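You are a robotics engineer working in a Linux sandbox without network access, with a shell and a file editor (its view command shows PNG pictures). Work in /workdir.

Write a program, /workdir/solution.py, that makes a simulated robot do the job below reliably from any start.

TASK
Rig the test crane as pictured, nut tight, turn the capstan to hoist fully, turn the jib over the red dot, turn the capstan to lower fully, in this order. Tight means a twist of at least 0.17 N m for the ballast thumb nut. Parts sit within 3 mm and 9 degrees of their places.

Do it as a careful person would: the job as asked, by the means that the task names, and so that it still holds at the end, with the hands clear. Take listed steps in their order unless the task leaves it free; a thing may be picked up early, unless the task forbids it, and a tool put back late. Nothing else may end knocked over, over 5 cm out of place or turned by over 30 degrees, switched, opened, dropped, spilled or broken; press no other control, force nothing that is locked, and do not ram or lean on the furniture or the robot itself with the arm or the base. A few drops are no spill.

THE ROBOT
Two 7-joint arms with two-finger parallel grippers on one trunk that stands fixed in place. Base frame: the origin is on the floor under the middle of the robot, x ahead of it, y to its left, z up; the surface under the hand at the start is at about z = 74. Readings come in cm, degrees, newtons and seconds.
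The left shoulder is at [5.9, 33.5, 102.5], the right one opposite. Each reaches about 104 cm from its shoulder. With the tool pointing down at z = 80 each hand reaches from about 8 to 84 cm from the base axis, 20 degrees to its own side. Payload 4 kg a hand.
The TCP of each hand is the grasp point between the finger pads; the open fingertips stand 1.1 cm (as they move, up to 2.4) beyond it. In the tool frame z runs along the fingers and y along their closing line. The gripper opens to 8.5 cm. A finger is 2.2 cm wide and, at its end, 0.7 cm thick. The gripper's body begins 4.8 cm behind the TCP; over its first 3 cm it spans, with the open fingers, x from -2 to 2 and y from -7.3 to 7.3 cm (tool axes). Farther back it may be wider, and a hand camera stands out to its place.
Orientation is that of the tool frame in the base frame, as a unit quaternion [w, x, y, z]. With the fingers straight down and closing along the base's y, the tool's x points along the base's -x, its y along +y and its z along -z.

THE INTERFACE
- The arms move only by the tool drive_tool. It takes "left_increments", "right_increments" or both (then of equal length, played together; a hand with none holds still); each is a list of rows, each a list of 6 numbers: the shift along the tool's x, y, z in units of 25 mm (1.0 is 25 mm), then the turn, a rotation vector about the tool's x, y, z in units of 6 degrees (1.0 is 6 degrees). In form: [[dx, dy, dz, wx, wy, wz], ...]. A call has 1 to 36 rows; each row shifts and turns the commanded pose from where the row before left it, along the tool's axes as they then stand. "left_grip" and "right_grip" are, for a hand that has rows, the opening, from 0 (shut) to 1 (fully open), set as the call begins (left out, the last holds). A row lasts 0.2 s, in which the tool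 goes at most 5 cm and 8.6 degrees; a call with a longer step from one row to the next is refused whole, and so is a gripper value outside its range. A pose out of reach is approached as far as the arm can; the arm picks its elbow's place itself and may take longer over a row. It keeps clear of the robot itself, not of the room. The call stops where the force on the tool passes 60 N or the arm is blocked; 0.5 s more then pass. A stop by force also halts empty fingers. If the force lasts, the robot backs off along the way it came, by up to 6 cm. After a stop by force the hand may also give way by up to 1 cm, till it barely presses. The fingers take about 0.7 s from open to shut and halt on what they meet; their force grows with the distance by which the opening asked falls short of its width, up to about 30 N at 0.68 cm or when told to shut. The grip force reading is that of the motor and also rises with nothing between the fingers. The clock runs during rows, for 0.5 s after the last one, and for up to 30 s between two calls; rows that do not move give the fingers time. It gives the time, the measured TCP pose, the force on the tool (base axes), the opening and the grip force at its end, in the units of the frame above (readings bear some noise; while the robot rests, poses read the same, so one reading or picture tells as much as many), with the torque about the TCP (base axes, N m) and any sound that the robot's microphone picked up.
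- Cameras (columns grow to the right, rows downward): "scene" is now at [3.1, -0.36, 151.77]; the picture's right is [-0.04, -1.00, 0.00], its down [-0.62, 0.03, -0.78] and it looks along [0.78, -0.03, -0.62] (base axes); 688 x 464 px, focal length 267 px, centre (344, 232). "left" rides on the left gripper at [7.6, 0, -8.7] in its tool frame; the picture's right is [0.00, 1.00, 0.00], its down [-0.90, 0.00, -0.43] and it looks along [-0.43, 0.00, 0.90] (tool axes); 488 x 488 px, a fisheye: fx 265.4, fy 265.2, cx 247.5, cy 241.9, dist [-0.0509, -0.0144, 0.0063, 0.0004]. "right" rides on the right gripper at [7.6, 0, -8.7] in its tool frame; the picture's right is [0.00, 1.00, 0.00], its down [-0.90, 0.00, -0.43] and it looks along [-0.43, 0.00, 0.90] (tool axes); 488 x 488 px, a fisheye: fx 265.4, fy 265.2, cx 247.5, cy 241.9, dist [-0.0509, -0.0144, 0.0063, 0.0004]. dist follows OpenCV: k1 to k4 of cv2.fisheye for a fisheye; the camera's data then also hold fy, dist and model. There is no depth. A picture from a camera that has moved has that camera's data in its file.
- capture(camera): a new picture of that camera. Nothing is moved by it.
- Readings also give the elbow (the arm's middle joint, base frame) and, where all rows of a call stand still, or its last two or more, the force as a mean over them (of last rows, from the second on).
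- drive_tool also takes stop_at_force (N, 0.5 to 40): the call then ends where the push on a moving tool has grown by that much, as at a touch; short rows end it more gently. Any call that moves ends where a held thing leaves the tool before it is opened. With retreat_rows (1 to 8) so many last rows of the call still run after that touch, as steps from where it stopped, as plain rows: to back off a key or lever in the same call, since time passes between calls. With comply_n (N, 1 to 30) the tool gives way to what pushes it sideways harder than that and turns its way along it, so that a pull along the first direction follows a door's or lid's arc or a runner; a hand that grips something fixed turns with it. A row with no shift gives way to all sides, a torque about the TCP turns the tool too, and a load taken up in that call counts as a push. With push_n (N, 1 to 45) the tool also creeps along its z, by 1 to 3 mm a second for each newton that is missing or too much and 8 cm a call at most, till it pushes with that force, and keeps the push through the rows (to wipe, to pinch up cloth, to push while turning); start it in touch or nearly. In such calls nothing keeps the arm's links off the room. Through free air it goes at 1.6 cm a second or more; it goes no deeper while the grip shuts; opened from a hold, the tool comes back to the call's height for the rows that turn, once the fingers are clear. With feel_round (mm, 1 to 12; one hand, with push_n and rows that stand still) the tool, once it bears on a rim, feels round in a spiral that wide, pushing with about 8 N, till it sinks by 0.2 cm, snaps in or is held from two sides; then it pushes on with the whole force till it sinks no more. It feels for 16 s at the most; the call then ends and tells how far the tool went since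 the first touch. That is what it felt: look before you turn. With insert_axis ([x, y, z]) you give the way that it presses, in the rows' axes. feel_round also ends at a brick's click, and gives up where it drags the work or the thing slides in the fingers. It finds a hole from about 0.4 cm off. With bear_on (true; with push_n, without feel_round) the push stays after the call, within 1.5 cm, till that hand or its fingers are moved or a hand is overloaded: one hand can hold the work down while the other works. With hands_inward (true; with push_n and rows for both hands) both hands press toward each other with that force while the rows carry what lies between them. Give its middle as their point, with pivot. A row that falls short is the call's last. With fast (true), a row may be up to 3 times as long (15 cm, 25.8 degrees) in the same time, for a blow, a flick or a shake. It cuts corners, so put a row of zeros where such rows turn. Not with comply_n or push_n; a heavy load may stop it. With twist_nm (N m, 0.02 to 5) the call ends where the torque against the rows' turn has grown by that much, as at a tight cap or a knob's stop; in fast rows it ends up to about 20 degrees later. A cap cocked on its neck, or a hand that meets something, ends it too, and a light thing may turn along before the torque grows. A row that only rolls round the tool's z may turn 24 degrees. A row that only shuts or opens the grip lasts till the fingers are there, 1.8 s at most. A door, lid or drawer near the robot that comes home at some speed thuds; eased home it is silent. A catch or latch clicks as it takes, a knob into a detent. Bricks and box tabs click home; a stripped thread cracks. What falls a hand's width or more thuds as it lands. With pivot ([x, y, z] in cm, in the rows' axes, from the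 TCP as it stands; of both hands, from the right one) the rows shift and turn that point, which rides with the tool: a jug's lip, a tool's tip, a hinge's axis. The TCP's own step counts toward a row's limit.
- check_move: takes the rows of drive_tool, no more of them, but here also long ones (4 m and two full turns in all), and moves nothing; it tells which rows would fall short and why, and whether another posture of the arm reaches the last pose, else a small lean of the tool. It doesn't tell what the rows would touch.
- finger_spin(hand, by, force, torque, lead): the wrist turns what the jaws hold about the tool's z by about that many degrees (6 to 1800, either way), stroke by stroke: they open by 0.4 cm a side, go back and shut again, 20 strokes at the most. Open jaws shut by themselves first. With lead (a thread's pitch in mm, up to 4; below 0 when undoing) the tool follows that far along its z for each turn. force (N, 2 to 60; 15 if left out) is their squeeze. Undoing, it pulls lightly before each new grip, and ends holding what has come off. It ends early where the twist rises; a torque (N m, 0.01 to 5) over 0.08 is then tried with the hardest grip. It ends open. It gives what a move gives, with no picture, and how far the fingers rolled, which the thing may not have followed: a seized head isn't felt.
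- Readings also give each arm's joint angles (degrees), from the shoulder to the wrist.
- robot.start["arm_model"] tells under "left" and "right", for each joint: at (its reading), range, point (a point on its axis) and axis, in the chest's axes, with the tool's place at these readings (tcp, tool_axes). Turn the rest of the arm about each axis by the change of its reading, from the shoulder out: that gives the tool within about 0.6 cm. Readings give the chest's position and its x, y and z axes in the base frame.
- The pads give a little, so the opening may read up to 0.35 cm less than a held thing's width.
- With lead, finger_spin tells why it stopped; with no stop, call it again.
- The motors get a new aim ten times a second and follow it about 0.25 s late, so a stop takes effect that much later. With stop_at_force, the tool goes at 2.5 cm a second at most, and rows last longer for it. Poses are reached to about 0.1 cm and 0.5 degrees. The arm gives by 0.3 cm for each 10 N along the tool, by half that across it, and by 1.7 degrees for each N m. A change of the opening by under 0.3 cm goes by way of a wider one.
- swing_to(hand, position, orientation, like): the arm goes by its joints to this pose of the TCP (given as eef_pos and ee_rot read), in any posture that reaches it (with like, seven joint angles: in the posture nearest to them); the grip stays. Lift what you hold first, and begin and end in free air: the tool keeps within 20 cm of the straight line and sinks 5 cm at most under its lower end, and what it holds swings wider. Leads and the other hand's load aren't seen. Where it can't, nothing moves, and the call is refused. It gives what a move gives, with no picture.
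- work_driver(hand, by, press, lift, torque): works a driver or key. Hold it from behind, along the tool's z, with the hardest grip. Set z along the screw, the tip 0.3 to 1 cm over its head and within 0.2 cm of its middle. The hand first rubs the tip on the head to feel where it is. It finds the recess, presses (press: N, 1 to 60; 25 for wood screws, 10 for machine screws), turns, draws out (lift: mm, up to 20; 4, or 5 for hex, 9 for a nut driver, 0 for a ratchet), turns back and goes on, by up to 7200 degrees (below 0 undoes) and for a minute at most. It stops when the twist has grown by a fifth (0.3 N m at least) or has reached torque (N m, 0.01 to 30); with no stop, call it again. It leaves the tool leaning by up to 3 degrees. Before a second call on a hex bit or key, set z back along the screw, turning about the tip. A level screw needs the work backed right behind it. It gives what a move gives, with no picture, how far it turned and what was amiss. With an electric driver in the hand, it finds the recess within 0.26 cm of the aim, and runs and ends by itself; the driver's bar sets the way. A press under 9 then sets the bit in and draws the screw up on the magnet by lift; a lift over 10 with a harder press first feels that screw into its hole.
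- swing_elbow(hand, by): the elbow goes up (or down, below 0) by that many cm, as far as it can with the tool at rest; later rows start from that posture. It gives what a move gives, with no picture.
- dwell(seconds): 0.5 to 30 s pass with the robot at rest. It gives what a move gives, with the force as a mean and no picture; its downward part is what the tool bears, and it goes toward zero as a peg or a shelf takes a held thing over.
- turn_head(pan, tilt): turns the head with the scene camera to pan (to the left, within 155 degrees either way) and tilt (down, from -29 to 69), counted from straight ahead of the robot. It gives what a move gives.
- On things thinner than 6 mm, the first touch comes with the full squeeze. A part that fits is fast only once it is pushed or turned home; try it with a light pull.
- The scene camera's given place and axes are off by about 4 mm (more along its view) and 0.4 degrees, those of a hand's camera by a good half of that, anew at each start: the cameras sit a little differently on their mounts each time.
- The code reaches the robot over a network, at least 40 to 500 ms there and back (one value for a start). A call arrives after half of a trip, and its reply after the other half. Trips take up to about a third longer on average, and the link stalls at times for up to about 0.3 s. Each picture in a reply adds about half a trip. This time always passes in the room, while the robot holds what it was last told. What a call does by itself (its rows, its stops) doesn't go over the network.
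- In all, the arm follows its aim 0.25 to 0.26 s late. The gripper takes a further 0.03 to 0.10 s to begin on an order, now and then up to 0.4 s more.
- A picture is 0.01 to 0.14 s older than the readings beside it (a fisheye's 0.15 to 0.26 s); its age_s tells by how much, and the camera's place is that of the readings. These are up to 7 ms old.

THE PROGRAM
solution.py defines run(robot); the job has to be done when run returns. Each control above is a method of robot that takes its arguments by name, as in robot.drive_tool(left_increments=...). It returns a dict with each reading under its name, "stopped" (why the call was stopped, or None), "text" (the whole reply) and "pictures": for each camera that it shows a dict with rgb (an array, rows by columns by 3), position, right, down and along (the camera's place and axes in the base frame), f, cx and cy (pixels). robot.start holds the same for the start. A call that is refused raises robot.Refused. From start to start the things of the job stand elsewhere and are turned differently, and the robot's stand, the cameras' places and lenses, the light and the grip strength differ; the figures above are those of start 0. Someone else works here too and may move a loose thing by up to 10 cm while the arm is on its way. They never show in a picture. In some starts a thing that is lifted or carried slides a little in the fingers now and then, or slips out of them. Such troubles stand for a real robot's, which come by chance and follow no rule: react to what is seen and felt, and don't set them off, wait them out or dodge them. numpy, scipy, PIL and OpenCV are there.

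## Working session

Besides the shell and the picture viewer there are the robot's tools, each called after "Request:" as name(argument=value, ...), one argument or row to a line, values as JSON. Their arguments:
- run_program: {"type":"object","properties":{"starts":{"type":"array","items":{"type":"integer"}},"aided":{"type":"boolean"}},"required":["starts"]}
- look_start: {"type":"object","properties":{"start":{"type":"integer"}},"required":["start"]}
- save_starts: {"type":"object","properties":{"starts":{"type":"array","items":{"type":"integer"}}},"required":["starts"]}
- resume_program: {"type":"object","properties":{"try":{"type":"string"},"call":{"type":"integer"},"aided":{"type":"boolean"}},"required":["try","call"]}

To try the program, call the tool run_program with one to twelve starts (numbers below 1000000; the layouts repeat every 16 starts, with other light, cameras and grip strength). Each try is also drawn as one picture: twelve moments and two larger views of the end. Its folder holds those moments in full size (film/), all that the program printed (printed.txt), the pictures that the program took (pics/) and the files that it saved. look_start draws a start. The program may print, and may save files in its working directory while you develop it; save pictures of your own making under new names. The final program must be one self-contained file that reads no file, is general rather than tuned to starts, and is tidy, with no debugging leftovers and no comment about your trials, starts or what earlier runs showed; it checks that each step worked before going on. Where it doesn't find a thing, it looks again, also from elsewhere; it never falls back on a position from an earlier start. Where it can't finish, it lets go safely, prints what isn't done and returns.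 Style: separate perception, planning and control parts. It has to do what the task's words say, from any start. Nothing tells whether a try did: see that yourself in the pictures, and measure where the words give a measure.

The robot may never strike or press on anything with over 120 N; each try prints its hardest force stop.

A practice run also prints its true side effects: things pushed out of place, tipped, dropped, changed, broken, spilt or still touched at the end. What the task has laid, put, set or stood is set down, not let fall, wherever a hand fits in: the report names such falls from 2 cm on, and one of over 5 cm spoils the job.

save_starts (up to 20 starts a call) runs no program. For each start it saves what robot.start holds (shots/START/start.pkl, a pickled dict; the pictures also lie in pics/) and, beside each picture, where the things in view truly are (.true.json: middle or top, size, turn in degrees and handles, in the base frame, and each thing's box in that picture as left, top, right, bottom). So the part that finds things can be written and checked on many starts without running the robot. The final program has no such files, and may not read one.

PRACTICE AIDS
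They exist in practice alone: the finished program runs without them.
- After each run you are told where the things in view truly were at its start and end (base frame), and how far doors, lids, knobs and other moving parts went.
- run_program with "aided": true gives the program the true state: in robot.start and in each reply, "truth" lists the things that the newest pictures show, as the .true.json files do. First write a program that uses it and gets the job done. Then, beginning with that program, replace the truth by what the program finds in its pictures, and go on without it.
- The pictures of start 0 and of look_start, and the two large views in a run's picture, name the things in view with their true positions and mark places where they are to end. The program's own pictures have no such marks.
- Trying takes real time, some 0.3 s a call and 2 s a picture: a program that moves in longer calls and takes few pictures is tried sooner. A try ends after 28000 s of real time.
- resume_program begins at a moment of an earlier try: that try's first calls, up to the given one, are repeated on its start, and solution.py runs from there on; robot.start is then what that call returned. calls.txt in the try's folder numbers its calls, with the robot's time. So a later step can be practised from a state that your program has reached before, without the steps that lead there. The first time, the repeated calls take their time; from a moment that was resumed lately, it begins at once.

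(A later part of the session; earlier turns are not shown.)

```bash
cd /workdir && sed -n 1,620p solution.py
```

```text
import functools
import itertools
from dataclasses import dataclass, replace

import cv2
import numpy as np
from scipy import ndimage
from scipy.spatial import cKDTree
from scipy.spatial.transform import Rotation

# =============================================================================
# Geometry. Lengths are in cm, angles in degrees, poses are 4 x 4 matrices.
# =============================================================================

X, Y, Z = np.eye(3)


def unit(v):
    v = np.asarray(v, float)
    return v / (np.linalg.norm(v, axis=-1, keepdims=True) + 1e-12)


def wrap(angle, period=360.0):
    return (angle + period / 2) % period - period / 2


def turn(rotvec):
    return cv2.Rodrigues(np.radians(np.asarray(rotvec, float)))[0]


def rotvec_of(rotation):
    return Rotation.from_matrix(rotation[:3, :3]).as_rotvec(degrees=True)


def angle_between(a, b):
    return float(np.degrees(np.arccos(np.clip(unit(a) @ unit(b), -1, 1))))


def swing_onto(a, b):
    """The rotation vector of the shortest turn that takes direction a to direction b."""
    axis = np.cross(a, b)
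    if np.linalg.norm(axis) < 1e-9:
        axis = np.cross(a, X if abs(unit(a)[0]) < 0.9 else Y)
    return unit(axis) * angle_between(a, b)


def pose(position=(0, 0, 0), rotation=None):
    result = np.eye(4)
    result[:3, 3] = position
    if rotation is not None:
        result[:3, :3] = rotation
    return result


def inverse(frame):
    return pose(-frame[:3, :3].T @ frame[:3, 3], frame[:3, :3].T)


def apply(frame, points):
    return np.asarray(points, float) @ frame[:3, :3].T + frame[:3, 3]


def nudged(frame, change):
    """The frame shifted by change[:3] and turned about its origin by change[3:]."""
    return pose(frame[:3, 3] + change[:3], turn(change[3:]) @ frame[:3, :3])


def shifted(frame, offset):
    return pose(frame[:3, 3] + offset, frame[:3, :3])


def difference(frame, reference):
    """The change that nudges the reference into the frame."""
    return np.r_[frame[:3, 3] - reference[:3, 3], rotvec_of(frame[:3, :3] @ reference[:3, :3].T)]


def heading(vector):
    return float(np.degrees(np.arctan2(vector[1], vector[0])))


def level_distance(a, b):
    return float(np.hypot(a[0] - b[0], a[1] - b[1]))


def steps(low, high, spacing):
    """Middles of equal pieces, each about as long as the spacing."""
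    count = max(1, round(abs(high - low) / spacing))
    return low + (np.arange(count) + 0.5) * (high - low) / count


def ring(count):
    """Evenly spaced level directions."""
    angles = np.arange(count) * 2 * np.pi / count
    return np.stack([np.cos(angles), np.sin(angles), 0 * angles], -1)
# =============================================================================
# Shapes of the things: solids, their outlines and their coloured surfaces.
# =============================================================================


@dataclass
class Box:
    low: tuple
    high: tuple
    colour: str = ""
    outlined: bool = True

    def blocks(self, origin, offsets):
        """Where along origin + t * offset each ray enters the box (inf if never)."""
        enter, leave = -np.inf, np.inf
        for axis in range(3):
            scale = 1 / (offsets[:, axis] + 1e-12)
            a, b = (self.low[axis] - origin[..., axis]) * scale, (self.high[axis] - origin[..., axis]) * scale
            enter, leave = np.maximum(enter, np.minimum(a, b)), np.minimum(leave, np.maximum(a, b))
        return np.where((enter < leave) & (leave > 0), enter, np.inf)

    def edges(self, spacing):
        """Rows of point, tangent and the normals of the two faces that meet there."""
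        bounds, rows = np.array([self.low, self.high], float), []
        for axis, i, j in itertools.product(range(3), range(2), range(2)):
            a, b = (axis + 1) % 3, (axis + 2) % 3
            along = steps(bounds[0, axis] + 0.1, bounds[1, axis] - 0.1, spacing)
            row = np.zeros((len(along), 4, 3))
            row[:, 0, axis], row[:, 0, a], row[:, 0, b] = along, bounds[i, a], bounds[j, b]
            row[:, 1, axis], row[:, 2, a], row[:, 3, b] = 1, 2 * i - 1, 2 * j - 1
            rows.append(row)
        return np.concatenate(rows)

    def surface(self, spacing):
        """Rows of point and normal; the normal is as long as the patch is large."""
        bounds, rows = np.array([self.low, self.high], float), []
        size = bounds[1] - bounds[0]
        for axis, side in itertools.product(range(3), range(2)):
            a, b = (axis + 1) % 3, (axis + 2) % 3
            u, v = np.meshgrid(steps(*bounds[:, a], spacing), steps(*bounds[:, b], spacing))
            row = np.zeros((u.size, 2, 3))
            row[:, 0, a], row[:, 0, b], row[:, 0, axis] = u.ravel(), v.ravel(), bounds[side, axis]
            row[:, 1, axis] = (2 * side - 1) * size[a] * size[b] / u.size
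            rows.append(row)
        return np.concatenate(rows)

    def corners(self):
        return np.array(list(itertools.product(*zip(self.low, self.high))), float)

    def contains(self, points, margin=0.0):
        return ((points > np.array(self.low) - margin) & (points < np.array(self.high) + margin)).all(-1)


@dataclass
class Cylinder:
    """An upright cylinder."""
    x: float
    y: float
    bottom: float
    top: float
    radius: float
    colour: str = ""
    outlined: bool = True

    def blocks(self, origin, offsets):
        x, y, (dx, dy, dz) = origin[..., 0] - self.x, origin[..., 1] - self.y, offsets.T + 1e-12
        a, b = dx * dx + dy * dy, x * dx + y * dy
        square = b * b - a * (x * x + y * y - self.radius ** 2)
        root = np.sqrt(np.maximum(square, 0))
        low, high = (self.bottom - origin[..., 2]) / dz, (self.top - origin[..., 2]) / dz
        enter = np.maximum((-b - root) / a, np.minimum(low, high))
        leave = np.minimum((-b + root) / a, np.maximum(low, high))
        return np.where((square > 0) & (enter < leave) & (leave > 0), enter, np.inf)

    def edges(self, spacing):
        out, rows = ring(max(10, round(6.3 * self.radius / spacing))), []
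        for z, normal in ((self.bottom, -Z), (self.top, Z)):
            points = (self.x, self.y, z) + self.radius * out
            rows.append(np.stack([points, np.cross(Z, out), out, 0 * out + normal], 1))
        out = ring(24)
        lean = np.tan(np.pi / 24) * np.cross(Z, out)
        for z in steps(self.bottom + 0.05, self.top - 0.05, spacing):
            rows.append(np.stack([(self.x, self.y, z) + self.radius * out, 0 * out + Z, out + lean, out - lean], 1))
        return np.concatenate(rows)

    def surface(self, spacing):
        out, rows = ring(max(6, round(6.3 * self.radius / spacing))), []
        heights, radii = steps(self.bottom, self.top, spacing), steps(0, self.radius, spacing)
        area = 6.3 * self.radius * (self.top - self.bottom) / len(out) / len(heights)
        for z in heights:
            rows.append(np.stack([(self.x, self.y, z) + self.radius * out, area * out], 1))
        for radius in radii:
            out = ring(max(3, round(6.3 * radius / spacing)))
            area = 6.3 * radius * self.radius / len(radii) / len(out)
            for z, normal in ((self.bottom, -Z), (self.top, Z)):
                rows.append(np.stack([(self.x, self.y, z) + radius * out, 0 * out + area * normal], 1))
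        return np.concatenate(rows)

    def corners(self):
        rim = self.radius * ring(24)
        return np.concatenate([rim + (self.x, self.y, z) for z in (self.bottom, self.top)])

    def contains(self, points, margin=0.0):
        radial = np.hypot(points[..., 0] - self.x, points[..., 1] - self.y)
        return ((radial < self.radius + margin) & (points[..., 2] > self.bottom - margin)
                & (points[..., 2] < self.top + margin))


class Placed:
    """A solid that stands in a frame of its own."""

    def __init__(self, frame, solid):
        self.frame, self.back, self.solid = frame, inverse(frame), solid
        self.colour, self.outlined = solid.colour, solid.outlined

    def carried(self, rows):
        rows = rows @ self.frame[:3, :3].T
        rows[:, 0] += self.frame[:3, 3]
        return rows

    def blocks(self, origin, offsets):
        return self.solid.blocks(apply(self.back, origin), offsets @ self.frame[:3, :3])

    def edges(self, spacing):
        return self.carried(self.solid.edges(spacing))

    def surface(self, spacing):
        return self.carried(self.solid.surface(spacing))

    def corners(self):
        return apply(self.frame, self.solid.corners())

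    def contains(self, points, margin=0.0):
        return self.solid.contains(apply(self.back, points), margin)


class Shape:
    """Solids that belong together. cues are the colours by which it is known; rests are the directions
    that can point up when it lies still; period is the turn about its z after which it is the same again
    (0 if it is round); mark is the point by which it catches the eye, if that isn't its middle."""

    def __init__(self, name, solids, spacing, *cues, rests=(Z,), period=360, mark=None):
        self.name, self.solids, self.spacing = name, solids, spacing
        self.cues, self.rests, self.period = cues, unit(rests), period
        self.corners = np.concatenate([solid.corners() for solid in solids])
        self.bounds = Box(self.corners.min(0), self.corners.max(0))
        self.middle = (self.bounds.low + self.bounds.high) / 2
        self.radius = np.linalg.norm(self.corners - self.middle, axis=1).max()
        self.mark, self.play = (self.middle, min(8, 0.85 * self.radius)) if mark is None else (np.array(mark), 0.5)
        self.patches, self.patch_owners = self.bare([solid.surface(1.5 * spacing) for solid in solids])
        self.colours = np.array([solid.colour for solid in solids])[self.patch_owners]
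        self.edges, self.edge_owners = self.bare([solid.edges(spacing)[:None if solid.outlined else 0]
                                                  for solid in solids])
        self.sharp = (self.edges[:, 2] * self.edges[:, 3]).sum(1) < 0.5
        self.cloud = np.concatenate([self.patches[:, 0], self.edges[self.sharp, 0], self.corners])

    def bare(self, groups):
        """The rows of all the solids that no other solid covers, and whose they are."""
        rows, owners = np.concatenate(groups), np.repeat(range(len(groups)), [len(group) for group in groups])
        outside = rows[:, 0] + 0.005 * unit(rows[:, 1] if rows.shape[1] == 2 else rows[:, 2] + rows[:, 3])
        covered = np.any([solid.contains(outside) for solid in self.solids], 0)
        return rows[~covered], owners[~covered]

    def blocks(self, origin, offsets):
        entry = self.bounds.blocks(origin, offsets)
        near = np.isfinite(entry)
        if near.any():
            entry[near] = np.min([solid.blocks(origin, offsets[near]) for solid in self.solids], 0)
        return entry

    def unhidden(self, eyes, points, owners):
        offsets = points - eyes
        offsets -= 0.06 * unit(offsets)
        return np.all([(solid.blocks(eyes, offsets) > 1) | (owners == index)
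                       for index, solid in enumerate(self.solids)], 0)

    def outline(self, eyes):
        """The edge points that show, as indices of eye and of edge, and which of them are rims."""
        points, normals = self.edges[:, 0], self.edges[:, 2:]
        facing = [eyes @ normals[:, side].T - (points * normals[:, side]).sum(1) for side in (0, 1)]
        least = np.minimum(*facing)
        rim = (np.maximum(*facing) > 0) & (least < 0)
        crease = self.sharp & (least > 0.25 * np.linalg.norm(eyes - self.middle, axis=1, keepdims=True))
        eye, edge = np.nonzero(rim | crease)
        shown = self.unhidden(eyes[eye], points[edge], self.edge_owners[edge])
        return eye[shown], edge[shown], rim[eye, edge][shown]

    def faces(self, eyes):
        """The patches that show, as indices of eye and of patch, and how large they look."""
        points, normals = self.patches[:, 0], self.patches[:, 1]
        eye, patch = np.nonzero(eyes @ normals.T > (points * normals).sum(1))
        shown = self.unhidden(eyes[eye], points[patch], self.patch_owners[patch])
        eye, patch = eye[shown], patch[shown]
        return eye, patch, (normals[patch] * unit(eyes[eye] - points[patch])).sum(1)


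@dataclass(eq=False)
class Thing:
    shape: Shape
    pose: np.ndarray

    @property
    def middle(self):
        return apply(self.pose, self.shape.middle)

    @property
    def mark(self):
        return apply(self.pose, self.shape.mark)

    @property
    def tilt(self):
        return angle_between(self.pose[:3, 2], Z)

    @property
    def corners(self):
        return apply(self.pose, self.shape.corners)

    def blocks(self, origin, offsets):
        return self.shape.blocks(apply(inverse(self.pose), origin), offsets @ self.pose[:3, :3])

    def moved(self, change):
        """The thing shifted by change[:3] and turned about its middle by change[3:]."""
        around = pose(self.middle)
        return Thing(self.shape, nudged(around, change) @ inverse(around) @ self.pose)


def fingertip(width):
    """How far the fingertips stand beyond the TCP at this opening."""
    return min(2.39, np.sqrt(5.715 ** 2 - (width / 2 - 0.49) ** 2) - 3.234)


@functools.cache
def gripper(width):
    """The fingers at this opening and the gripper's body, in the tool frame."""
    tip, boxes = fingertip(width), [Box((-2, -4, -7.8), (2, 4, -4.8))]
    links = max(6.5 - width / 2, 3.1)
    for side in (-1, 1):
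        for x, inner, outer, back, front in ((1.15, 0, 0.8, 0.9, 0), (1.15, 0, 1.3, 2.3, 0.9), (1.15, 0, 2.0, 4.2, 2.3),
                                             (2.0, -0.3, 1.2, 7.5, 4.2), (1.4, 1.2, links, 9.0, 4.2)):
            y = sorted(side * (width / 2 + np.array([inner, outer])))
            boxes.append(Box((-x, y[0], tip - back), (x, y[1], tip - front)))
    return Shape("gripper", boxes, 1.0)


FULL_OPENING = 8.5
PAD_HALF_WIDTH = 1.15
UPPER_ARM, FOREARM, FOREARM_RADIUS, WRIST_BACK = 42.0, 31.4, 5.5, 31.0
WRIST = Shape("wrist and camera", [
    Cylinder(0, 0, -16, -7.8, 4.5),
    Cylinder(0, 0, -WRIST_BACK - 6, -16, 6.0),
    Box((0, -4, -15), (10.5, 4, -7.2)),
], 1.5)
NOMINAL_MOUNT = pose((7.6, 0, -8.7), np.array([Y, unit([-0.9026, 0, -0.4304]), unit([-0.4304, 0, 0.9026])]).T)

TABLE = 74.0
DECK_HEIGHT = 6.68
PLATE_HEIGHT = 1.3
JIB_REACH = 14.8
CAPSTAN = np.array([-3.4, 0, 0])
STUD = np.array([-8.98, 0, 0])

# The crane's turning part: origin on the deck over the pivot, x along the jib.
CRANE = Shape("crane", [
    Box((-10.64, -5.155, -0.48), (4.94, 5.155, 0), "green"),
    Box((0.12, 3.10, 0), (3.85, 4.47, 0.74), "black"),
    Box((1.53, -4.36, 0), (3.86, -3.00, 0.72), "black"),
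    Cylinder(CAPSTAN[0], 0, 0, 2.45, 1.8, outlined=False),
    Cylinder(CAPSTAN[0], 0, 2.45, 2.56, 1.8, "white"),
    Cylinder(CAPSTAN[0], 0, 2.56, 3.28, 0.684),
    Cylinder(CAPSTAN[0], 0, 3.28, 4.12, 0.265),
    Cylinder(STUD[0], 0, 0, 4.38, 0.26),
    Cylinder(STUD[0], 1.99, 0, 3.48, 0.226),
    Cylinder(STUD[0], -1.99, 0, 3.48, 0.226),
    Box((1.0, -1.4, 0), (3.6, 1.4, 2.2), outlined=False),
    Placed(pose((2.7, 0, 1), turn(Y * 34)), Box((-1.25, -1.3, 0), (1.25, 1.3, 22.3), outlined=False)),
], 0.3, "green")
# What stands still under it, in the same frame while the jib is at home.
SITE = Shape("test site", [
    Box((-17.5, -10, -DECK_HEIGHT), (17.5, 17, PLATE_HEIGHT - DECK_HEIGHT)),
    Box((-7, -6.5, PLATE_HEIGHT - DECK_HEIGHT), (7, 6.5, -0.5), outlined=False),
], 0.7)
WORKS = Shape("what stands on the deck", CRANE.solids[1:], 2.0)
TRACKS = Shape("tracks", [Box((-7, -6.5, PLATE_HEIGHT - DECK_HEIGHT), (7, 6.5, -0.5))], 2.0)
ROPE = Shape("rope", [Box((JIB_REACH - 0.9, -0.9, -4), (JIB_REACH + 0.9, 0.9, 19))], 0.7)
HOOK = Shape("hook block", [Box((-0.5, -0.5, -0.75), (0.5, 0.5, 0.75), "yellow")], 0.15, "yellow")
DOT = Shape("red dot", [Cylinder(0, 0, 0, 0.02, 2.35, "red")], 0.3, "red", period=0)
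DOT_SURROUND = Shape("red dot", [Cylinder(0, 0, 0, 0.02, 2.9)], 2.0)
BOARD = Shape("parts board", [Box((-12.5, -10.5, 0), (12.5, 10.5, 0.6), "blue")], 0.6, "blue", period=180)
BOARD_PINS = Shape("pin on the board, whichever way round it lies",
                   [Cylinder(0.25 * side, -6.5 * side, 0.6, 1.4, 0.45) for side in (-1, 1)], 0.3)
LEAFLET = Shape("leaflet", [
    Placed(pose((-9.65, 0, 0), turn(Y * 28)), Box((0, -21, 0), (0.05, 21, 30.0), "print")),
], 1.0, "print")

SLAB = Shape("ballast slab", [
    Box((-1.5, -2.9, 0), (1.5, 2.9, 1.2), "yellow"),
    *(Cylinder(0, y, -0.01, 1.21, radius) for y, radius in ((-2, 0.29), (0, 0.34), (2, 0.29))),
], 0.22, "yellow", rests=(Z, X, Y), period=180)
NUT = Shape("thumb nut", [
    Cylinder(0, 0, 0.55, 1.5, 1.2, "brass"),
    Cylinder(0, 0, 0, 0.55, 0.6, "brass"),
    Cylinder(0, 0, -0.01, 1.51, 0.3),
], 0.15, "brass", rests=(Z, -Z, X, (0.68, 0, 0.74)), period=0)
HOOD = Shape("engine hood", [
    Box((-2.5, -1.25, 0), (2.5, 1.25, 2.45), "green"),
    Box((-2.05, -0.86, 2.45), (-0.22, 0.86, 2.46), "striped", outlined=False),
    Cylinder(1.25, 0, 2.45, 3.2, 0.26, "not green"),
], 0.22, "green", rests=(Z, (0.21, 0, -0.98), X, -X, Y, -Y))
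STACK = Shape("exhaust stack", [
    Cylinder(0, 0, 0, 2.62, 0.64, "dim"),
    Cylinder(0, 0, 2.62, 2.94, 0.45, outlined=False),
    Cylinder(0, 0, 2.94, 3.8, 0.29, "speck"),
], 0.13, "speck", rests=(Z, X), period=0, mark=(0, 0, 3.45))
CAB = Shape("cab", [
    Box((-1.775, -1.25, 0), (1.775, 1.25, 3.75), "green"),
    Box((-1.87, -1.33, 3.75), (1.99, 1.33, 3.97), "white"),
    Box((0.63, -0.89, 3.97), (1.69, 0.89, 3.98), "black"),
    Box((-0.2, -1.26, 2.1), (1.5, 1.26, 3.4), "not green"),
    Box((1.775, -1.0, 1.55), (1.785, 1.0, 3.45), "not green"),
], 0.22, "green", "white", rests=(Z, -Z, X, -X, Y, -Y))
KNOB = Shape("capstan knob", [
    Cylinder(0, 0, 0, 1.45, 1.475, "red"),
    Cylinder(0, 0, 1.45, 1.8, 1.40, "red"),
    Cylinder(0, 0, -0.01, 0, 0.28, "bore", outlined=False),
], 0.18, "red", rests=(Z, -Z, X), period=0)


# =============================================================================
# Perception: pictures, and the fitting of shapes to them.
# =============================================================================

MAP_SPACING = 0.2
FAINTEST_SPOT = 0.05


def ramp(value, zero, one):
    return np.clip((value - zero) / (one - zero), 0, 1)


def colour_evidence(rgb):
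    """For each colour of the shapes, how much each pixel speaks for it (above 0) or against it."""
    image = cv2.GaussianBlur(rgb.astype(np.float32), (0, 0), 0.6) + 2
    red, green, blue = image.transpose(2, 0, 1)
    light = image.mean(2)
    hue, warmth = (green - blue) / np.maximum(red - blue, 1), (red - blue) / red
    pallor = image.min(2) / image.max(2)
    around = cv2.medianBlur(light.clip(0, 255).astype(np.uint8), 41) + np.float32(2)
    filled = cv2.morphologyEx(light, cv2.MORPH_CLOSE, cv2.getStructuringElement(cv2.MORPH_ELLIPSE, (17, 17)))
    contrast = cv2.GaussianBlur(np.abs(light - cv2.GaussianBlur(light, (0, 0), 1.5)), (0, 0), 1.5) / light
    yellow = ramp(hue + warmth, 1.13, 1.27) * ramp(warmth, 0.12, 0.2) * ramp(hue, 0.4, 0.5) * ramp(hue, 1.25, 1.1)
    greenness = ramp((green - np.maximum(red, blue)) / (green + 6), 0.03, 0.13)
    blueness = (blue - red) / (blue + 10)
    cast = np.median(blueness[(pallor > 0.6) & (light > 20) & (light < 240)])
    least = image.min(2)
    whiter = least / (cv2.medianBlur(least.clip(0, 255).astype(np.uint8), 101) + np.float32(2))
    bright = ramp(pallor, 0.6, 0.75) * ramp(whiter, 1.15, 1.45) * ramp(light, 100, 140)
    paper = cv2.dilate(ramp(pallor, 0.6, 0.7) * ramp(light, 110, 150), np.ones((3, 3)))
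    return {
        "yellow": 2 * yellow - 1,
        "brass": 2 * np.maximum(yellow, 0.7 * ramp(light, 215, 240)) - 1,
        "red": 2 * ramp(hue, 0.35, 0.2) * ramp((red - green) / (red + 10), 0.25, 0.4) - 1,
        "green": 2 * greenness - 1,
        "not green": 1.5 - 2.5 * greenness,
        "blue": 2 * ramp(blueness - cast, 0.22, 0.33) - 1,
        "white": ramp(pallor, 0.55, 0.7) * ramp(light / around, 0.9, 1.3) * 1.5 - 0.5 - greenness,
        "roof": 2 * cv2.morphologyEx(bright, cv2.MORPH_OPEN, np.ones((5, 5))) - 1,
        "black": 2 * ramp(light / around, 0.88, 0.6) * ramp(pallor, 0.3, 0.5) - 1,
        "speck": 3 * ramp(light / filled, 0.8, 0.55) * ramp(pallor, 0.35, 0.55) - 1,
        "bore": 24 * ramp(light / filled, 0.8, 0.55) - 12,
        "dim": ramp(light / around, 1.0, 0.8) - 0.5 - greenness - yellow,
        "striped": 3.5 * ramp(contrast, 0.01, 0.06) - 0.3,
        "print": 1.5 * paper * cv2.dilate(ramp(contrast, 0.03, 0.08), np.ones((15, 15))) - 0.5,
    }


def edge_evidence(image):
    """The edge through each pixel, as a vector at twice the angle of its normal and at most 1 long."""
    soft = cv2.GaussianBlur(image, (0, 0), 0.7)
    dx, dy = cv2.Sobel(soft, -1, 1, 0, scale=1 / 8), cv2.Sobel(soft, -1, 0, 1, scale=1 / 8)
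    energy = (dx * dx + dy * dy).sum(2)
    return np.stack([(dx * dx - dy * dy).sum(2), 2 * (dx * dy).sum(2)]) / (energy + 0.03 ** 2)


def spot_evidence(image):
    """How much each pixel is the middle of a small dark spot; a dark line doesn't count."""
    def at_scale(blur):
        light = cv2.GaussianBlur(np.log(image.mean(2) + 0.06), (0, 0), blur)
        xx, yy, xy = (cv2.Sobel(light, -1, *order, scale=0.3 * blur ** 2) for order in ((2, 0), (0, 2), (1, 1)))
        return (xx + yy) / 2 - np.hypot((xx - yy) / 2, xy)

    return (at_scale(2.0) + at_scale(3.2)) / 2


def lookup(image, pixels, blend=cv2.INTER_LINEAR):
    pixels = np.asarray(pixels, np.float32)
    return cv2.remap(image, pixels[..., 0], pixels[..., 1], blend, borderMode=cv2.BORDER_REPLICATE)


@dataclass
class Mount:
    """Where a camera sits on what carries it."""
    frame: np.ndarray


class View:
    """A picture and the pose of the camera's carrier; width is the opening of the fingers in it."""

    def __init__(self, picture, carrier, mount, width=None):
        self.carrier, self.mount = carrier, mount
        self.focal = np.array([picture["f"], picture.get("fy", picture["f"])])
        self.centre = np.array([picture["cx"], picture["cy"]])
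        self.fisheye = picture["dist"] if picture.get("model") == "fisheye" else None
        self.image = picture["rgb"].astype(np.float32) / 255
        self.colours = colour_evidence(picture["rgb"])
        self.edges, self.spots = edge_evidence(self.image), spot_evidence(self.image)
        self.in_front = [] if width is None else [Thing(gripper(round(width, 1)), carrier)]

    @property
    def frame(self):
        return self.carrier @ self.mount.frame

    @property
    def eye(self):
        return self.frame[:3, 3]

    def project(self, points):
        frame = self.frame
        x, y, z = np.moveaxis((points - frame[:3, 3]) @ frame[:3, :3], -1, 0)
        if self.fisheye is None:
            scale = 1 / np.maximum(z, 1e-3)
        else:
            radial = np.sqrt(x * x + y * y) + 1e-9
            angle = np.minimum(np.arctan2(radial, z), 1.3)
            scale = angle * np.polyval([*self.fisheye[::-1], 1], angle * angle) / radial
        return self.centre + self.focal * np.stack([x * scale, y * scale], -1)

    def linearise(self, points):
        """The points' pixels, and how these move for each cm along the base's axes."""
        pixels = self.project(points + 0.01 * np.eye(4, 3)[:, None])
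        return pixels[3], 100 * (pixels[:3] - pixels[3]).transpose(1, 0, 2)

    def sees(self, points, things=()):
        """Which of the points lie in the picture, hidden neither by the hand nor by the things."""
        pixels = self.project(points)
        seen = ((pixels > 4) & (pixels < np.array(self.image.shape[1::-1]) - 5)).all(-1)
        if self.fisheye is not None:
            seen &= np.linalg.norm(pixels - self.centre, axis=-1) < 0.95 * self.focal[0]
        offsets = points - self.eye
        offsets = offsets - 0.08 * unit(offsets)
        for thing in [*self.in_front, *things]:
            if seen.any():
                seen[seen] = thing.blocks(self.eye, offsets[seen]) > 1
        return seen

    def eyes(self, poses):
        return np.einsum("kji,kj->ki", poses[:, :3, :3], self.eye - poses[:, :3, 3])

    def outline(self, shape, poses, others):
        """The edge points that show of a shape in each of the poses: which pose, the point, its pixel,
        how that moves, the edge's normal in the picture and whether it is a rim."""
        which, edge, rim = shape.outline(self.eyes(poses))
        points, tangents = np.einsum("nij,nkj->kni", poses[which, :3, :3], shape.edges[edge, :2])
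        points = points + poses[which, :3, 3]
        seen = self.sees(points, others)
        pixels, moves = self.linearise(points[seen])
        along = unit(np.einsum("ni,nij->nj", tangents[seen], moves))
        return which[seen], points[seen], pixels, moves, along[:, ::-1] * (-1, 1), rim[seen]

    def find_edges(self, pixels, normals, reach):
        """How far along its normal the best edge lies from each pixel, and how strong it is."""
        offsets = np.arange(-reach - 1, reach + 1.01, 0.5)
        lines = pixels[:, None] + offsets[:, None] * normals[:, None]
        beside = normals[:, None, ::-1] * (-1, 1)
        profiles = np.mean([lookup(self.image, lines + k * beside, cv2.INTER_CUBIC) for k in (-1, 0, 1)], 0)
        slope = 2 * np.linalg.norm(ndimage.gaussian_filter1d(profiles, 1.0, 1, order=1, mode="nearest"), axis=-1)
        before, here, after = slope[:, :-2], slope[:, 1:-1], slope[:, 2:]
        merit = ((here >= before) & (here > after)) * here * np.exp(-(offsets[1:-1] / reach) ** 2)
        best = np.arange(len(pixels)), merit.argmax(1)
        fraction = (before - after)[best] / np.minimum((before - 2 * here + after)[best], -1e-9) / 2
        return offsets[1:-1][best[1]] + fraction.clip(-1, 1) / 2, here[best] * (merit[best] > 0)


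def gather(image, pixels, moves, offsets):
    """The image's values at each pixel (rows) once its point is shifted by each offset (columns)."""
    columns, rows = (np.float32(pixels[:, axis, None]) + np.float32(moves[:, :, axis]) @ np.float32(offsets.T)
                     for axis in (0, 1))
    pieces = [cv2.remap(image, columns[i:i + 30000], rows[i:i + 30000], cv2.INTER_LINEAR)
              for i in range(0, len(rows), 30000)]
    return np.concatenate(pieces) if pieces else rows


def rate(shape, poses, view, others, offsets):
    """The evidence for a shape in each of the poses (rows), shifted by each of the offsets (columns).
    Also, for the first of them, what was found and what was sought of its colour, rim and area."""
    def total(which, weights, values):
        return np.float32((which == np.arange(len(poses))[:, None]) * weights) @ values

    which, patch, areas = shape.faces(view.eyes(poses))
    points = np.einsum("nij,nj->ni", poses[which, :3, :3], shape.patches[patch, 0]) + poses[which, :3, 3]
    seen = view.sees(points, others)
    scores, tally = np.zeros((len(poses), len(offsets))), np.zeros((3, 2))
    tally[2] = areas[seen].sum(), areas.sum()
    for colour in set(shape.colours[patch[seen]]) - {""}:
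        mine = seen & (shape.colours[patch] == colour)
        found = total(which[mine], areas[mine], gather(view.colours[colour], *view.linearise(points[mine]), offsets))
        scores += found
        if colour in shape.cues:
            tally[0] += (found[0, 0] + areas[mine].sum()) / 2, areas[mine].sum()
    which, _, pixels, moves, normals, rim = view.outline(shape, poses, others)
    doubled = normals[:, 0] ** 2 - normals[:, 1] ** 2, 2 * normals.prod(1)
    edges = sum(gather(image, pixels, moves, offsets) * np.float32(part[:, None])
                for image, part in zip(view.edges, doubled))
    tally[1] = edges[rim, 0].sum(), rim.sum()
    weight = 0.3 * shape.radius * shape.spacing
    return scores + total(which, weight, edges - np.float32(0.1 + 0.3 * rim[:, None])), tally


@dataclass
class Match:
    """How well pictures bear out a thing: a score, and the shares found of its colour, rim and area."""
    thing: Thing
    score: float
    colour: float
    rim: float
    shown: float
```

```bash
cd /workdir && sed -n 620,1150p solution.py
```

```text
def judge(thing, views, others):
    scores, tallies = zip(*(rate(thing.shape, thing.pose[None], view, others, np.zeros((1, 3))) for view in views))
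    found, sought = np.sum(tallies, 0).T
    return Match(thing, float(np.sum(scores)), *(found / (sought + 1e-6)))


def slack(shift, height, tilt, yaw):
    """How far a pose may be off, as standard deviations along and about the base's axes."""
    return np.array([shift, shift, height, tilt, tilt, yaw], float)


def adjust(things, slacks, views, others, reaches, mount=None, axes=np.eye(3)):
    """Shift and turn the things, and the mount if one is given, till their outlines lie on the edges
    in the views. reaches says how far off edges are looked for in each round (pixels)."""
    count = len(things) + (mount is not None)
    spread = np.concatenate([*slacks, *([slack(0.3, 0.3, 0.5, 0.5)] if mount else [])])
    gone, six_axes = np.zeros(6 * count), np.kron(np.eye(2), axes)
    for reach in reaches:
        slopes, gaps, weights = [np.zeros((0, 6 * count))], [np.zeros(0)], [np.zeros(0)]
        for view, (index, thing) in itertools.product(views, enumerate(things)):
            rest = [*others, *things[:index], *things[index + 1:]]
            _, points, pixels, moves, normals, rim = view.outline(thing.shape, thing.pose[None], rest)
            if not len(points):
                continue
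            gap, strength = view.find_edges(pixels, normals, reach)
            pull = np.einsum("nij,nj->ni", moves, normals)
            slope = np.zeros((len(points), count, 6))
            slope[:, index] = np.c_[pull, np.radians(np.cross(points - thing.middle, pull))] @ six_axes
            if mount is not None:
                slope[:, -1] = -np.c_[pull, np.radians(np.cross(points - view.eye, pull))] \
                    @ np.kron(np.eye(2), view.carrier[:3, :3])
            slopes.append(slope.reshape(len(points), -1))
            gaps.append(gap)
            weights.append(ramp(strength, 0.006, 0.04) * np.where(rim, 1.0, 0.4))
        slope, gap, weight = map(np.concatenate, (slopes, gaps, weights))
        change = np.zeros(6 * count)
        for _ in range(8):
            trust = weight / (1 + ((gap - slope @ change) / (reach / 5)) ** 2)
            change = np.linalg.solve(slope.T @ (slope * trust[:, None]) + np.diag(spread ** -2),
                                     slope.T @ (trust * gap) - gone / spread ** 2)
        gone += change
        things = [thing.moved(six_axes @ part) for thing, part in zip(things, change.reshape(-1, 6))]
        if mount is not None:
            mount.frame = nudged(mount.frame, change[-6:])
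    return things


def grid(span, spacing):
    """Level offsets that cover a square."""
    ticks = np.arange(-round(span / spacing), round(span / spacing) + 1) * spacing
    return np.stack(np.meshgrid(ticks, ticks, 0.0, indexing="ij"), -1).reshape(-1, 3)


def slide(shape, poses, view, others, span):
    """Each of the poses shifted level, within a span, to where the view bears it out best; and the scores."""
    poses = np.array(poses)
    for spacing in (max(span / 5, shape.spacing), shape.spacing / 2):
        offsets = grid(span, spacing)
        scores, _ = rate(shape, poses, view, others, offsets)
        poses[:, :3, 3] += offsets[scores.argmax(1)]
        span = 0.6 * spacing
    return poses, scores.max(1)


def unexplained(view, points, known):
    """Which of the points show in the view with no known thing in front of them or behind them."""
    free = view.sees(points)
    for thing in known:
        free[free] = np.isinf(thing.blocks(view.eye, points[free] - view.eye))
    return free


def level_map(view, image, centre, span, height):
    """A square of points on a level at that height, and the image's values at them."""
    points = grid(span, MAP_SPACING) + (centre[0], centre[1], height)
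    side = round(np.sqrt(len(points)))
    return points, lookup(image, view.project(points).reshape(side, side, 2))


def blobs(view, colour, centre, span, height, known):
    """Middles and areas of the unexplained patches of a colour, as they fall on a level; largest first."""
    points, values = level_map(view, view.colours[colour], centre, span + 5, height)
    marked = values > 0
    marked[marked] = unexplained(view, points[marked.ravel()], known)
    marked = ndimage.binary_opening(marked, np.ones((2, 2)))
    labels = (ndimage.label(ndimage.binary_dilation(marked, np.ones((3, 3))))[0] * marked).ravel()
    counts = np.bincount(labels)
    sums = np.stack([np.bincount(labels, column) for column in points.T], -1)
    found = [(sums[i] / counts[i], counts[i] * MAP_SPACING ** 2) for i in np.argsort(-counts) if i and counts[i]]
    return [(spot, area) for spot, area in found if np.abs(spot[:2] - centre[:2]).max() < span]


def is_witness(view, point, first):
    """Whether a view is near enough to a point, and far enough round from the first, to tell how far off it is."""
    return np.linalg.norm(view.eye - point) < 42 and angle_between(view.eye - point, first.eye - point) > 12


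def specks(views, centre, span, known):
    """Where the unexplained dark spots of the first view are in space, by the other views that show them
    too; the clearest first."""
    first, heights = views[0], TABLE + np.arange(0.3, 5.4, 0.15)
    points, values = level_map(first, first.spots, centre, span, TABLE + 2.5)
    peaks = (values == cv2.dilate(values, np.ones((7, 7)))) & (values > FAINTEST_SPOT)
    points = points[peaks.ravel()][np.argsort(-values[peaks])]
    found = []
    for point in points[unexplained(first, points, known)][:20]:
        line = first.eye + np.outer((heights - first.eye[2]) / (point[2] - first.eye[2]), point - first.eye)
        support, witnesses = np.zeros(len(line)), np.zeros(len(line))
        for view in views[1:]:
            if is_witness(view, point, first):
                seen = view.sees(line, known)
                support += seen * lookup(view.spots, view.project(line)[None])[0].clip(0, 4 * FAINTEST_SPOT)
                witnesses += seen
        support /= witnesses + 0.3
        if support.max() > FAINTEST_SPOT:
            found.append((support.max(), line[support.argmax()]))
    return [point for _, point in sorted(found, key=lambda pair: -pair[0])]


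# =============================================================================
# Perception: what stands where on the table.
# =============================================================================


class World:
    """The things found so far. The fitted parts are posed in the crane's frame, the loose ones in the
    base frame. doubt is how far the fixtures may be off."""

    def __init__(self, crane, dot, board, leaflet):
        self.crane, self.dot, self.board, self.leaflet = crane, dot, board, leaflet
        self.site = Thing(SITE, crane.pose)
        self.fitted, self.loose, self.doubt = [], [], 1.5

    def move_crane(self, frame):
        """The jib turns by itself, but the site shifts with it."""
        shift = frame[:3, 3] - self.crane.pose[:3, 3]
        self.site, self.dot = (Thing(thing.shape, shifted(thing.pose, shift)) for thing in (self.site, self.dot))
        self.crane = Thing(self.crane.shape, frame)

    def add_fitted(self, part):
        self.fitted.append(part)
        solids = [*self.crane.shape.solids, *(Placed(part.pose, solid) for solid in part.shape.solids)]
        self.crane = Thing(Shape(CRANE.name, solids, CRANE.spacing, *CRANE.cues), self.crane.pose)

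    def on_crane(self, thing):
        return Thing(thing.shape, self.crane.pose @ thing.pose)

    def fixtures(self):
        return [thing for thing in (self.crane, self.site, self.board, self.leaflet) if thing]

    def details(self):
        return [Thing(ROPE, self.crane.pose), Thing(BOARD_PINS, self.board.pose)]

    def clutter(self, colour=""):
        """What could be taken for a part of that colour; not the plain surfaces that one may lie on."""
        known = [Thing(CRANE if colour == "green" else WORKS, self.crane.pose), self.leaflet, *self.details(),
                 *map(self.on_crane, self.fitted)]
        if colour == "red":
            known.append(Thing(DOT_SURROUND, self.dot.pose))
        elif colour != "yellow":
            known.append(Thing(TRACKS, self.site.pose))
        return [thing for thing in known if thing]

    def parts_near(self, spot):
        """The loose parts within a hand's width of a spot, nearest first."""
        return sorted((part for part in self.loose if level_distance(part.middle, spot) < 7.5),
                      key=lambda part: level_distance(part.middle, spot))

    def ground(self, points):
        """Height of the surface under each point."""
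        points = np.atleast_2d(points)
        heights = np.full(len(points), TABLE)
        for thing in (self.board, self.site, self.crane):
            slab = thing.shape.solids[0]
            local = apply(inverse(thing.pose), points)
            over = ((local[:, :2] > slab.low[:2]) & (local[:, :2] < slab.high[:2])).all(1)
            if thing is self.crane:
                over &= local[:, 2] > -1
            heights[over] = thing.pose[2, 3] + slab.high[2]
        return heights

    def ground_seen(self, eye, spot):
        """Height of the surface on which a small thing lies that shows toward the spot."""
        line = eye + np.outer((TABLE + 1 + np.arange(8, -0.1, -0.2) - eye[2]) / (spot[2] - eye[2]), spot - eye)
        heights = self.ground(line)
        return heights[np.argmax(line[:, 2] <= heights + 1.1)]

    def has_room_for(self, part):
        """Whether the part's middle is outside all that stands there already."""
        return not any(solid.contains(apply(inverse(thing.pose), part.middle))
                       for thing in self.fixtures() for solid in thing.shape.solids)

    def lies_level(self, part):
        """Whether the part's foot is on one surface, not across an edge."""
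        corners = part.corners
        foot = corners[corners[:, 2] < corners[:, 2].min() + 0.9]
        return np.ptp(self.ground(np.r_[foot, [part.middle]])) < 0.1


def laid(shape, rotation, eye, toward, ground):
    """The shape so turned, lying on the ground with its mark on the sight line from the eye."""
    lift = -((shape.corners - shape.mark) @ rotation[2]).min()
    mark = eye + (toward - eye) * (ground + lift - eye[2]) / (toward[2] - eye[2])
    return pose(mark - rotation @ shape.mark, rotation)


def resting_turns(shape, spacing=15):
    for up in shape.rests:
        if abs(up[2]) > 0.999:
            period = shape.period
        else:
            period = 180 if shape is SLAB else 360
        yield [turn(Z * yaw) @ turn(swing_onto(up, Z)) for yaw in range(0, max(period, 1), spacing)]


def guesses(shapes, view, spot, ground, others, eye):
    """Resting poses of the shapes near a spot that fit the view, best first."""
    found = []
    for shape in shapes:
        for turns in resting_turns(shape):
            poses = [laid(shape, rotation, eye, spot, ground) for rotation in turns]
            poses, scores = slide(shape, poses, view, others, shape.play)
            peaks = (scores >= np.roll(scores, 1)) & (scores >= np.roll(scores, -1))
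            found += [(Thing(shape, poses[i]), scores[i]) for i in np.flatnonzero(peaks)]
    return [thing for thing, _ in sorted(found, key=lambda pair: -pair[1])]


def refind(thing, views, others, span, swing):
    """A level thing, looked for within a span of its pose and within a swing of its heading."""
    turned = [thing.moved(np.r_[0, 0, 0, 0, 0, yaw]).pose for yaw in np.arange(-swing, swing + 0.1, 2.0)]
    poses, scores = slide(thing.shape, turned, views[0], others, span)
    best, = adjust([Thing(thing.shape, poses[scores.argmax()])], [slack(1, 0.01, 0.01, 3)], views, others, (5, 3, 2))
    return judge(best, views, others)


def find_fixture(shape, view, height, others, centre=(65, 0), span=55):
    """A level thing whose origin is at that height, within a span of the centre; None if it doesn't show."""
    matches = []
    coloured = shape.patches[shape.colours == shape.cues[0], 0].mean(0)
    for spot, area in blobs(view, shape.cues[0], centre, span, height + coloured[2], others)[:3]:
        if area > 2 * shape.radius:
            for guess in guesses([shape], view, spot, height + shape.bounds.low[2], others, spot + 100 * Z)[:2]:
                nearer = Thing(shape, slide(shape, [guess.pose], view, others, shape.play)[0][0])
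                matches += [refind(start, [view], others, 3, 8) for start in (guess, nearer)]
    matches = [match for match in matches if match.rim > 0.3 and match.colour > 0.62]
    return max(matches, key=lambda match: match.score).thing if matches else None


def find_world(view):
    """The fixtures in a picture of the whole table; None unless it shows those that the job needs."""
    crane = find_fixture(CRANE, view, TABLE + DECK_HEIGHT, [])
    if not crane:
        return None
    dot = find_fixture(DOT, view, TABLE + PLATE_HEIGHT, [crane], crane.pose[:3, 3], JIB_REACH + 2)
    board = find_fixture(BOARD, view, TABLE, [crane])
    if not dot or not board:
        return None
    return World(crane, dot, board, find_fixture(LEAFLET, view, TABLE, [crane, board, Thing(SITE, crane.pose)]))


def fit_part(guess, views, world, others):
    """The guess made exact. It is kept level unless it lies across an edge or clearly leans."""
    ground = world.ground(guess.middle)[0]
    guess = Thing(guess.shape, shifted(guess.pose, Z * (ground - guess.corners[:, 2].min())))
    level, = adjust([guess], [slack(0.6, 0.1, 0.3, 10)], views, others, (5, 3, 2))
    free, = adjust([level], [slack(0.6, 0.5, 12, 10)], views, others, (4, 4, 3, 2))
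    level, free = judge(level, views, others), judge(free, views, others)
    margin = 0.1 if world.lies_level(level.thing) else 0.0
    return free if free.score > level.score + margin * abs(level.score) else level


def fit_propped(match, views, world, others):
    """A match for a part that is propped up on something, if that fits clearly better than the one given."""
    ground, fits = world.ground(match.thing.middle)[0], []
    for axis in ring(6):
        start = match.thing.moved(np.r_[0, 0, 0, 25 * axis])
        start = Thing(start.shape, shifted(start.pose, Z * (ground - start.corners[:, 2].min())))
        fit, = adjust([start], [slack(0.6, 0.5, 12, 10)], views, others, (6, 4, 4, 3, 2))
        fits.append(judge(fit, views, others))
    best = max(fits, key=lambda fit: fit.score)
    return best if best.score > match.score + 0.15 * abs(match.score) + 1 else match


def merit(match):
    """A match's score; where the pictures leave a doubt, a part is taken to stand the right way up."""
    return match.score + 0.05 * abs(match.score) * (match.thing.tilt < 30)


def is_convincing(match, world):
    return (match.shown > 0.6 and min(match.colour, match.rim) > 0.4 and min(match.colour, 0.8) + match.rim > 1.2
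            and world.has_room_for(match.thing))


def recognise(shapes, views, spot, world, others, earlier=()):
    """The part that best explains what the first view shows toward a spot; earlier ones are tried too."""
    ground = world.ground_seen(views[0].eye, spot)
    tried = [*guesses(shapes, views[0], spot, ground, others, views[0].eye)[:6], *earlier]
    return max((fit_part(guess, views, world, others) for guess in tried), key=merit)


# The colours that give parts away: the parts that have them, and the patch's least and greatest area.
GIVEAWAYS = {"yellow": ((SLAB, NUT), 0.8, 70), "green": ((HOOD, CAB), 1.5, 70), "red": ((KNOB,), 2, 25),
             "roof": ((CAB,), 5, 18)}


def lookalikes(shape):
    return next((shapes for shapes, _, _ in GIVEAWAYS.values() if shape in shapes), (shape,))


def scan_colours(view, centre, span, world, wanted):
    """Coloured parts not yet known, within a span of the centre, of the wanted kinds or like them."""
    found = []
    for colour, (shapes, least, most) in GIVEAWAYS.items():
        tried = []
        while set(shapes) & set(wanted) and len(tried) < 8:
            known = world.loose + found
            patches = blobs(view, colour, centre, span, TABLE + 1.5, world.clutter(colour) + known)
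            spots = [spot for spot, area in patches
                     if least < area < most and all(level_distance(spot, old) > 1 for old in tried)]
            if not spots:
                break
            tried.append(spots[0])
            match = recognise(shapes, [view], spots[0], world, world.fixtures() + known)
            is_new = all(level_distance(match.thing.middle, part.middle) > 1.5 for part in known)
            if is_new and is_convincing(match, world):
                found.append(match.thing)
    return found


def find_stack(views, centre, span, world, earlier=()):
    """The exhaust stack within a span of the centre, or None. It mirrors what is round it, so only its dark
    tip gives it away; the tip's height tells whether it stands. Earlier poses whose tip still shows are
    tried too."""
    first, others = views[0], world.fixtures() + world.loose
    tips = specks(views, centre, span, world.clutter() + world.loose)
    standing = [(tip, height) for tip in tips for height in tip[2] - world.ground(tip) if 2.3 < height < 4.4]
    lying = [(tip, height) for tip in tips for height in tip[2] - np.unique(world.ground(tip + 2.2 * ring(8)))
             if 0 < height < 1.7]
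    matches = [fit_part(part, views, world, others) for part in earlier
               if any(np.linalg.norm(tip - part.mark) < 1 for tip in tips)]
    for tip, height in standing[:3] + lying[:3]:
        witnesses = sorted((view for view in views if is_witness(view, tip, first) and view.sees(tip[None], others)[0]),
                           key=lambda view: np.linalg.norm(view.eye - tip))
        tried = [guess for guess in guesses([STACK], first, tip, tip[2] - height, others, first.eye)
                 if (guess.tilt < 45) == (height > 2)]
        matches += [fit_part(guess, [first, *witnesses[:2]], world, others) for guess in tried[:3]]
    matches = [match for match in matches if match.score > 1.5 and match.colour > 0.6 and match.shown > 0.6
               and match.rim > (0.3 if match.thing.tilt < 45 else 0.45)]
    return max(matches, key=merit).thing if matches else None


def examine(part, views, world):
    """What close views show where a part was seen, exactly; None if they show no part there."""
    if part.shape is STACK:
        return find_stack(views, part.mark, 4, world, [part])
    match = recognise(lookalikes(part.shape), views, part.middle, world, world.fixtures() + world.loose, [part])
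    if match.rim < 0.7:
        match = fit_propped(match, views, world, world.fixtures() + world.loose)
    return match.thing if is_convincing(match, world) else None


def fit_held(held, view, others):
    """A part as it really sits in the fingers, which leave it free to slide and tip only along their pads.
    One view hardly tells a shift to the side from sinking: a small one is taken as the first, a large one
    as the second."""
    tool = view.carrier

    def fit(start, sideways, sinking, tipping):
        spread = np.array([sideways, 0.03, sinking, 0.3, tipping, 0.3])
        thing, = adjust([Thing(held.shape, tool @ start)], [spread], [view], others, (6, 4, 3, 2), axes=tool[:3, :3])
        return replace(judge(thing, [view], others), thing=Thing(held.shape, inverse(tool) @ thing.pose))

    match, sunk = fit(held.pose, 0.2, 0.1, 0.3), fit(shifted(held.pose, 0.4 * Z), 0.03, 0.3, 0.3)
    if sunk.thing.middle[2] > held.middle[2] + 0.33 and sunk.score > match.score - 0.05 * abs(match.score):
        match = sunk
    tipped = fit(match.thing.pose, 0.1, 0.1, 4.0)
    return tipped if tipped.score > match.score + 0.1 * abs(match.score) + 0.3 else match


def fit_on_peg(part, lead_in, views, world):
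    """The best match for a part at its home on the crane, or up to its lead-in above that."""
    others = world.fixtures()
    home = world.on_crane(part)
    fits = [adjust([home.moved(np.r_[0, 0, gap, 0, 0, 0])], [slack(0.1, 0.2, 1.5, 2)], views, others, (4, 3, 2))[0]
            for gap in np.arange(0, lead_in + 0.2, 0.4)]
    return max((judge(fit, views, others) for fit in fits), key=lambda match: match.score)


def gap_over_home(part, lead_in, views, world):
    """How far above its home a part sits on its peg; None if it isn't there. A slab has to show very
    clearly, as the one under it looks much the same."""
    match = fit_on_peg(part, lead_in, views, world)
    error = match.thing.middle - world.on_crane(part).middle
    shows = match.colour > 0.45 and match.rim > 0.35 and (part.shape is not SLAB or match.colour + match.rim > 1.45)
    return max(0.0, error[2]) if shows and np.hypot(*error[:2]) < 0.4 and error[2] > -0.35 else None


def hook_height(views, world):
    """How high over the deck the hook block hangs; None if it doesn't show."""
    hook = Thing(HOOK, world.crane.pose @ pose((JIB_REACH, 0, 0)))
    others = [Thing(TRACKS, world.site.pose), world.crane]
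    offsets = np.concatenate([grid(0.3, 0.1) + Z * height for height in np.arange(-2.6, 6.7, 0.1)])
    best = None
    for height in np.arange(-2, 6.1, 2.0):
        near = offsets[np.abs(offsets[:, 2] - height) <= 1] - Z * height
        there = shifted(hook.pose, Z * height)
        scores = sum(rate(HOOK, there[None], view, others, near)[0][0] for view in views)
        match = judge(Thing(HOOK, shifted(there, near[scores.argmax()])), views, others)
        best = match if best is None or match.score > best.score else best
    return best.thing.pose[2, 3] - world.crane.pose[2, 3] if best.colour > 0.5 else None


# =============================================================================
# Planning: where the hands go, and by which way. A station is a pose of the tool as six numbers: the
# TCP's place, the tool's lean from plumb (a level rotation vector) and its yaw, which doesn't wrap.
# =============================================================================

DOWNWARD = np.diag([1.0, -1.0, -1.0])
CLEARANCE = 1.5
LOWEST_TRAVEL, HIGHEST_TRAVEL = TABLE + 5, TABLE + 38
MOST_LEAN = 66


@dataclass(frozen=True)
class Grip:
    """The point of a part that goes between the pads, its widths there along x and y, and how far the
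    fingertips reach past that point."""
    centre: tuple
    widths: tuple
    depth: float


GRIPS = {
    SLAB: Grip((0, 0, 0.6), (3.0, 5.8), 0.4),
    NUT: Grip((0, 0, 1.02), (2.38, 2.38), 0.57),
    HOOD: Grip((0, 0, 1.22), (5.0, 2.5), 0.52),
    STACK: Grip((0, 0, 1.5), (1.28, 1.28), 0.5),
    CAB: Grip((0.06, 0, 2.0), (3.84, 2.66), 0.5),
    KNOB: Grip((0, 0, 0.9), (2.98, 2.98), 0.6),
}


@dataclass(frozen=True)
class Fitting:
    """A step of the rigging: the part, its home and the tool's yaw in the crane's frame, and how far
    above its home the part meets its peg."""
    shape: Shape
    home: tuple
    yaw: float
    lead_in: float

    @property
    def part(self):
        return Thing(self.shape, pose(self.home))


FITTINGS = (
    Fitting(SLAB, (STUD[0], 0, 0.0), 90, 4.38),
    Fitting(SLAB, (STUD[0], 0, 1.2), 90, 3.18),
    Fitting(SLAB, (STUD[0], 0, 2.4), 90, 1.98),
    Fitting(NUT, (STUD[0], 0, 3.6), 180, 0.78),
    Fitting(HOOD, (2.0, 3.8, 0), 90, 0.74),
    Fitting(STACK, (3.25, 3.8, 2.45), 90, 0.75),
    Fitting(CAB, (2.7, -3.7, 0), -90, 0.72),
    Fitting(KNOB, (CAPSTAN[0], 0, 3.28), 180, 0.84),
)


def tool_at(station):
    return pose(station[:3], turn([*station[3:5], 0]) @ turn(Z * station[5]) @ DOWNWARD)


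def station_of(tool, near):
    """The station of a tool's pose, with its yaw nearest to the one given."""
    lean = swing_onto(-Z, tool[:3, 2])
    return np.r_[tool[:3, 3], lean[:2], near + wrap(heading(turn(-lean) @ tool[:3, 0]) - near)]


def lean_of(station):
    return float(np.hypot(*station[3:5]))


def offset(station, shift=(0, 0, 0), yaw=0.0):
    return station + np.r_[shift, 0, 0, yaw]


def backed(station, distance):
    return offset(station, -distance * tool_at(station)[:3, 2])


def swung(station, axis_point, angle):
    """The station carried round an upright axis."""
    rotation = turn(Z * angle)
    return np.r_[axis_point + rotation @ (station[:3] - axis_point), rotation[:2, :2] @ station[3:5],
                 station[5] + angle]


def between(start, goal, step, swing):
    """Evenly spaced stations after the start, up to the goal."""
    change = goal - start
    angle = np.hypot(lean_of(change), change[5]) * (1 + max(lean_of(start), lean_of(goal)) / 250)
    count = int(np.ceil(max(np.linalg.norm(change[:3]) / step, angle / swing, 1)))
    return [start + change * (i + 1) / count for i in range(count)]


def grip_frame(shape, yaw, pitch=0):
    """The tool's pose in the frame of a part that it holds, and the width between the pads."""
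    grip = GRIPS[shape]
    width = grip.widths[int(abs(wrap(yaw, 180)) < 45)]
    rotation = turn(Z * yaw) @ DOWNWARD @ turn(Y * pitch)
    return pose(grip.centre + (grip.depth - fingertip(width)) * rotation[:, 2], rotation), width


def end_grip_frame(shape, yaw, way_round):
    """The same for a hold from end to end, which only serves to carry a part that lies on its side."""
    width = shape.bounds.high[2] - shape.bounds.low[2]
    rotation = turn(Z * yaw) @ turn(X * 90 * way_round)
    return pose(shape.middle + (GRIPS[shape].depth - fingertip(width)) * rotation[:, 2], rotation), width


def hand(*widths, held=None):
    """What moves with the tool, posed in its frame."""
    shapes = [*(gripper(round(float(width), 1)) for width in widths), WRIST]
    return [Thing(shape, np.eye(4)) for shape in shapes] + ([held] if held else [])


def wrist_of(tool):
    return tool[:3, 3] - WRIST_BACK * tool[:3, 2]
```

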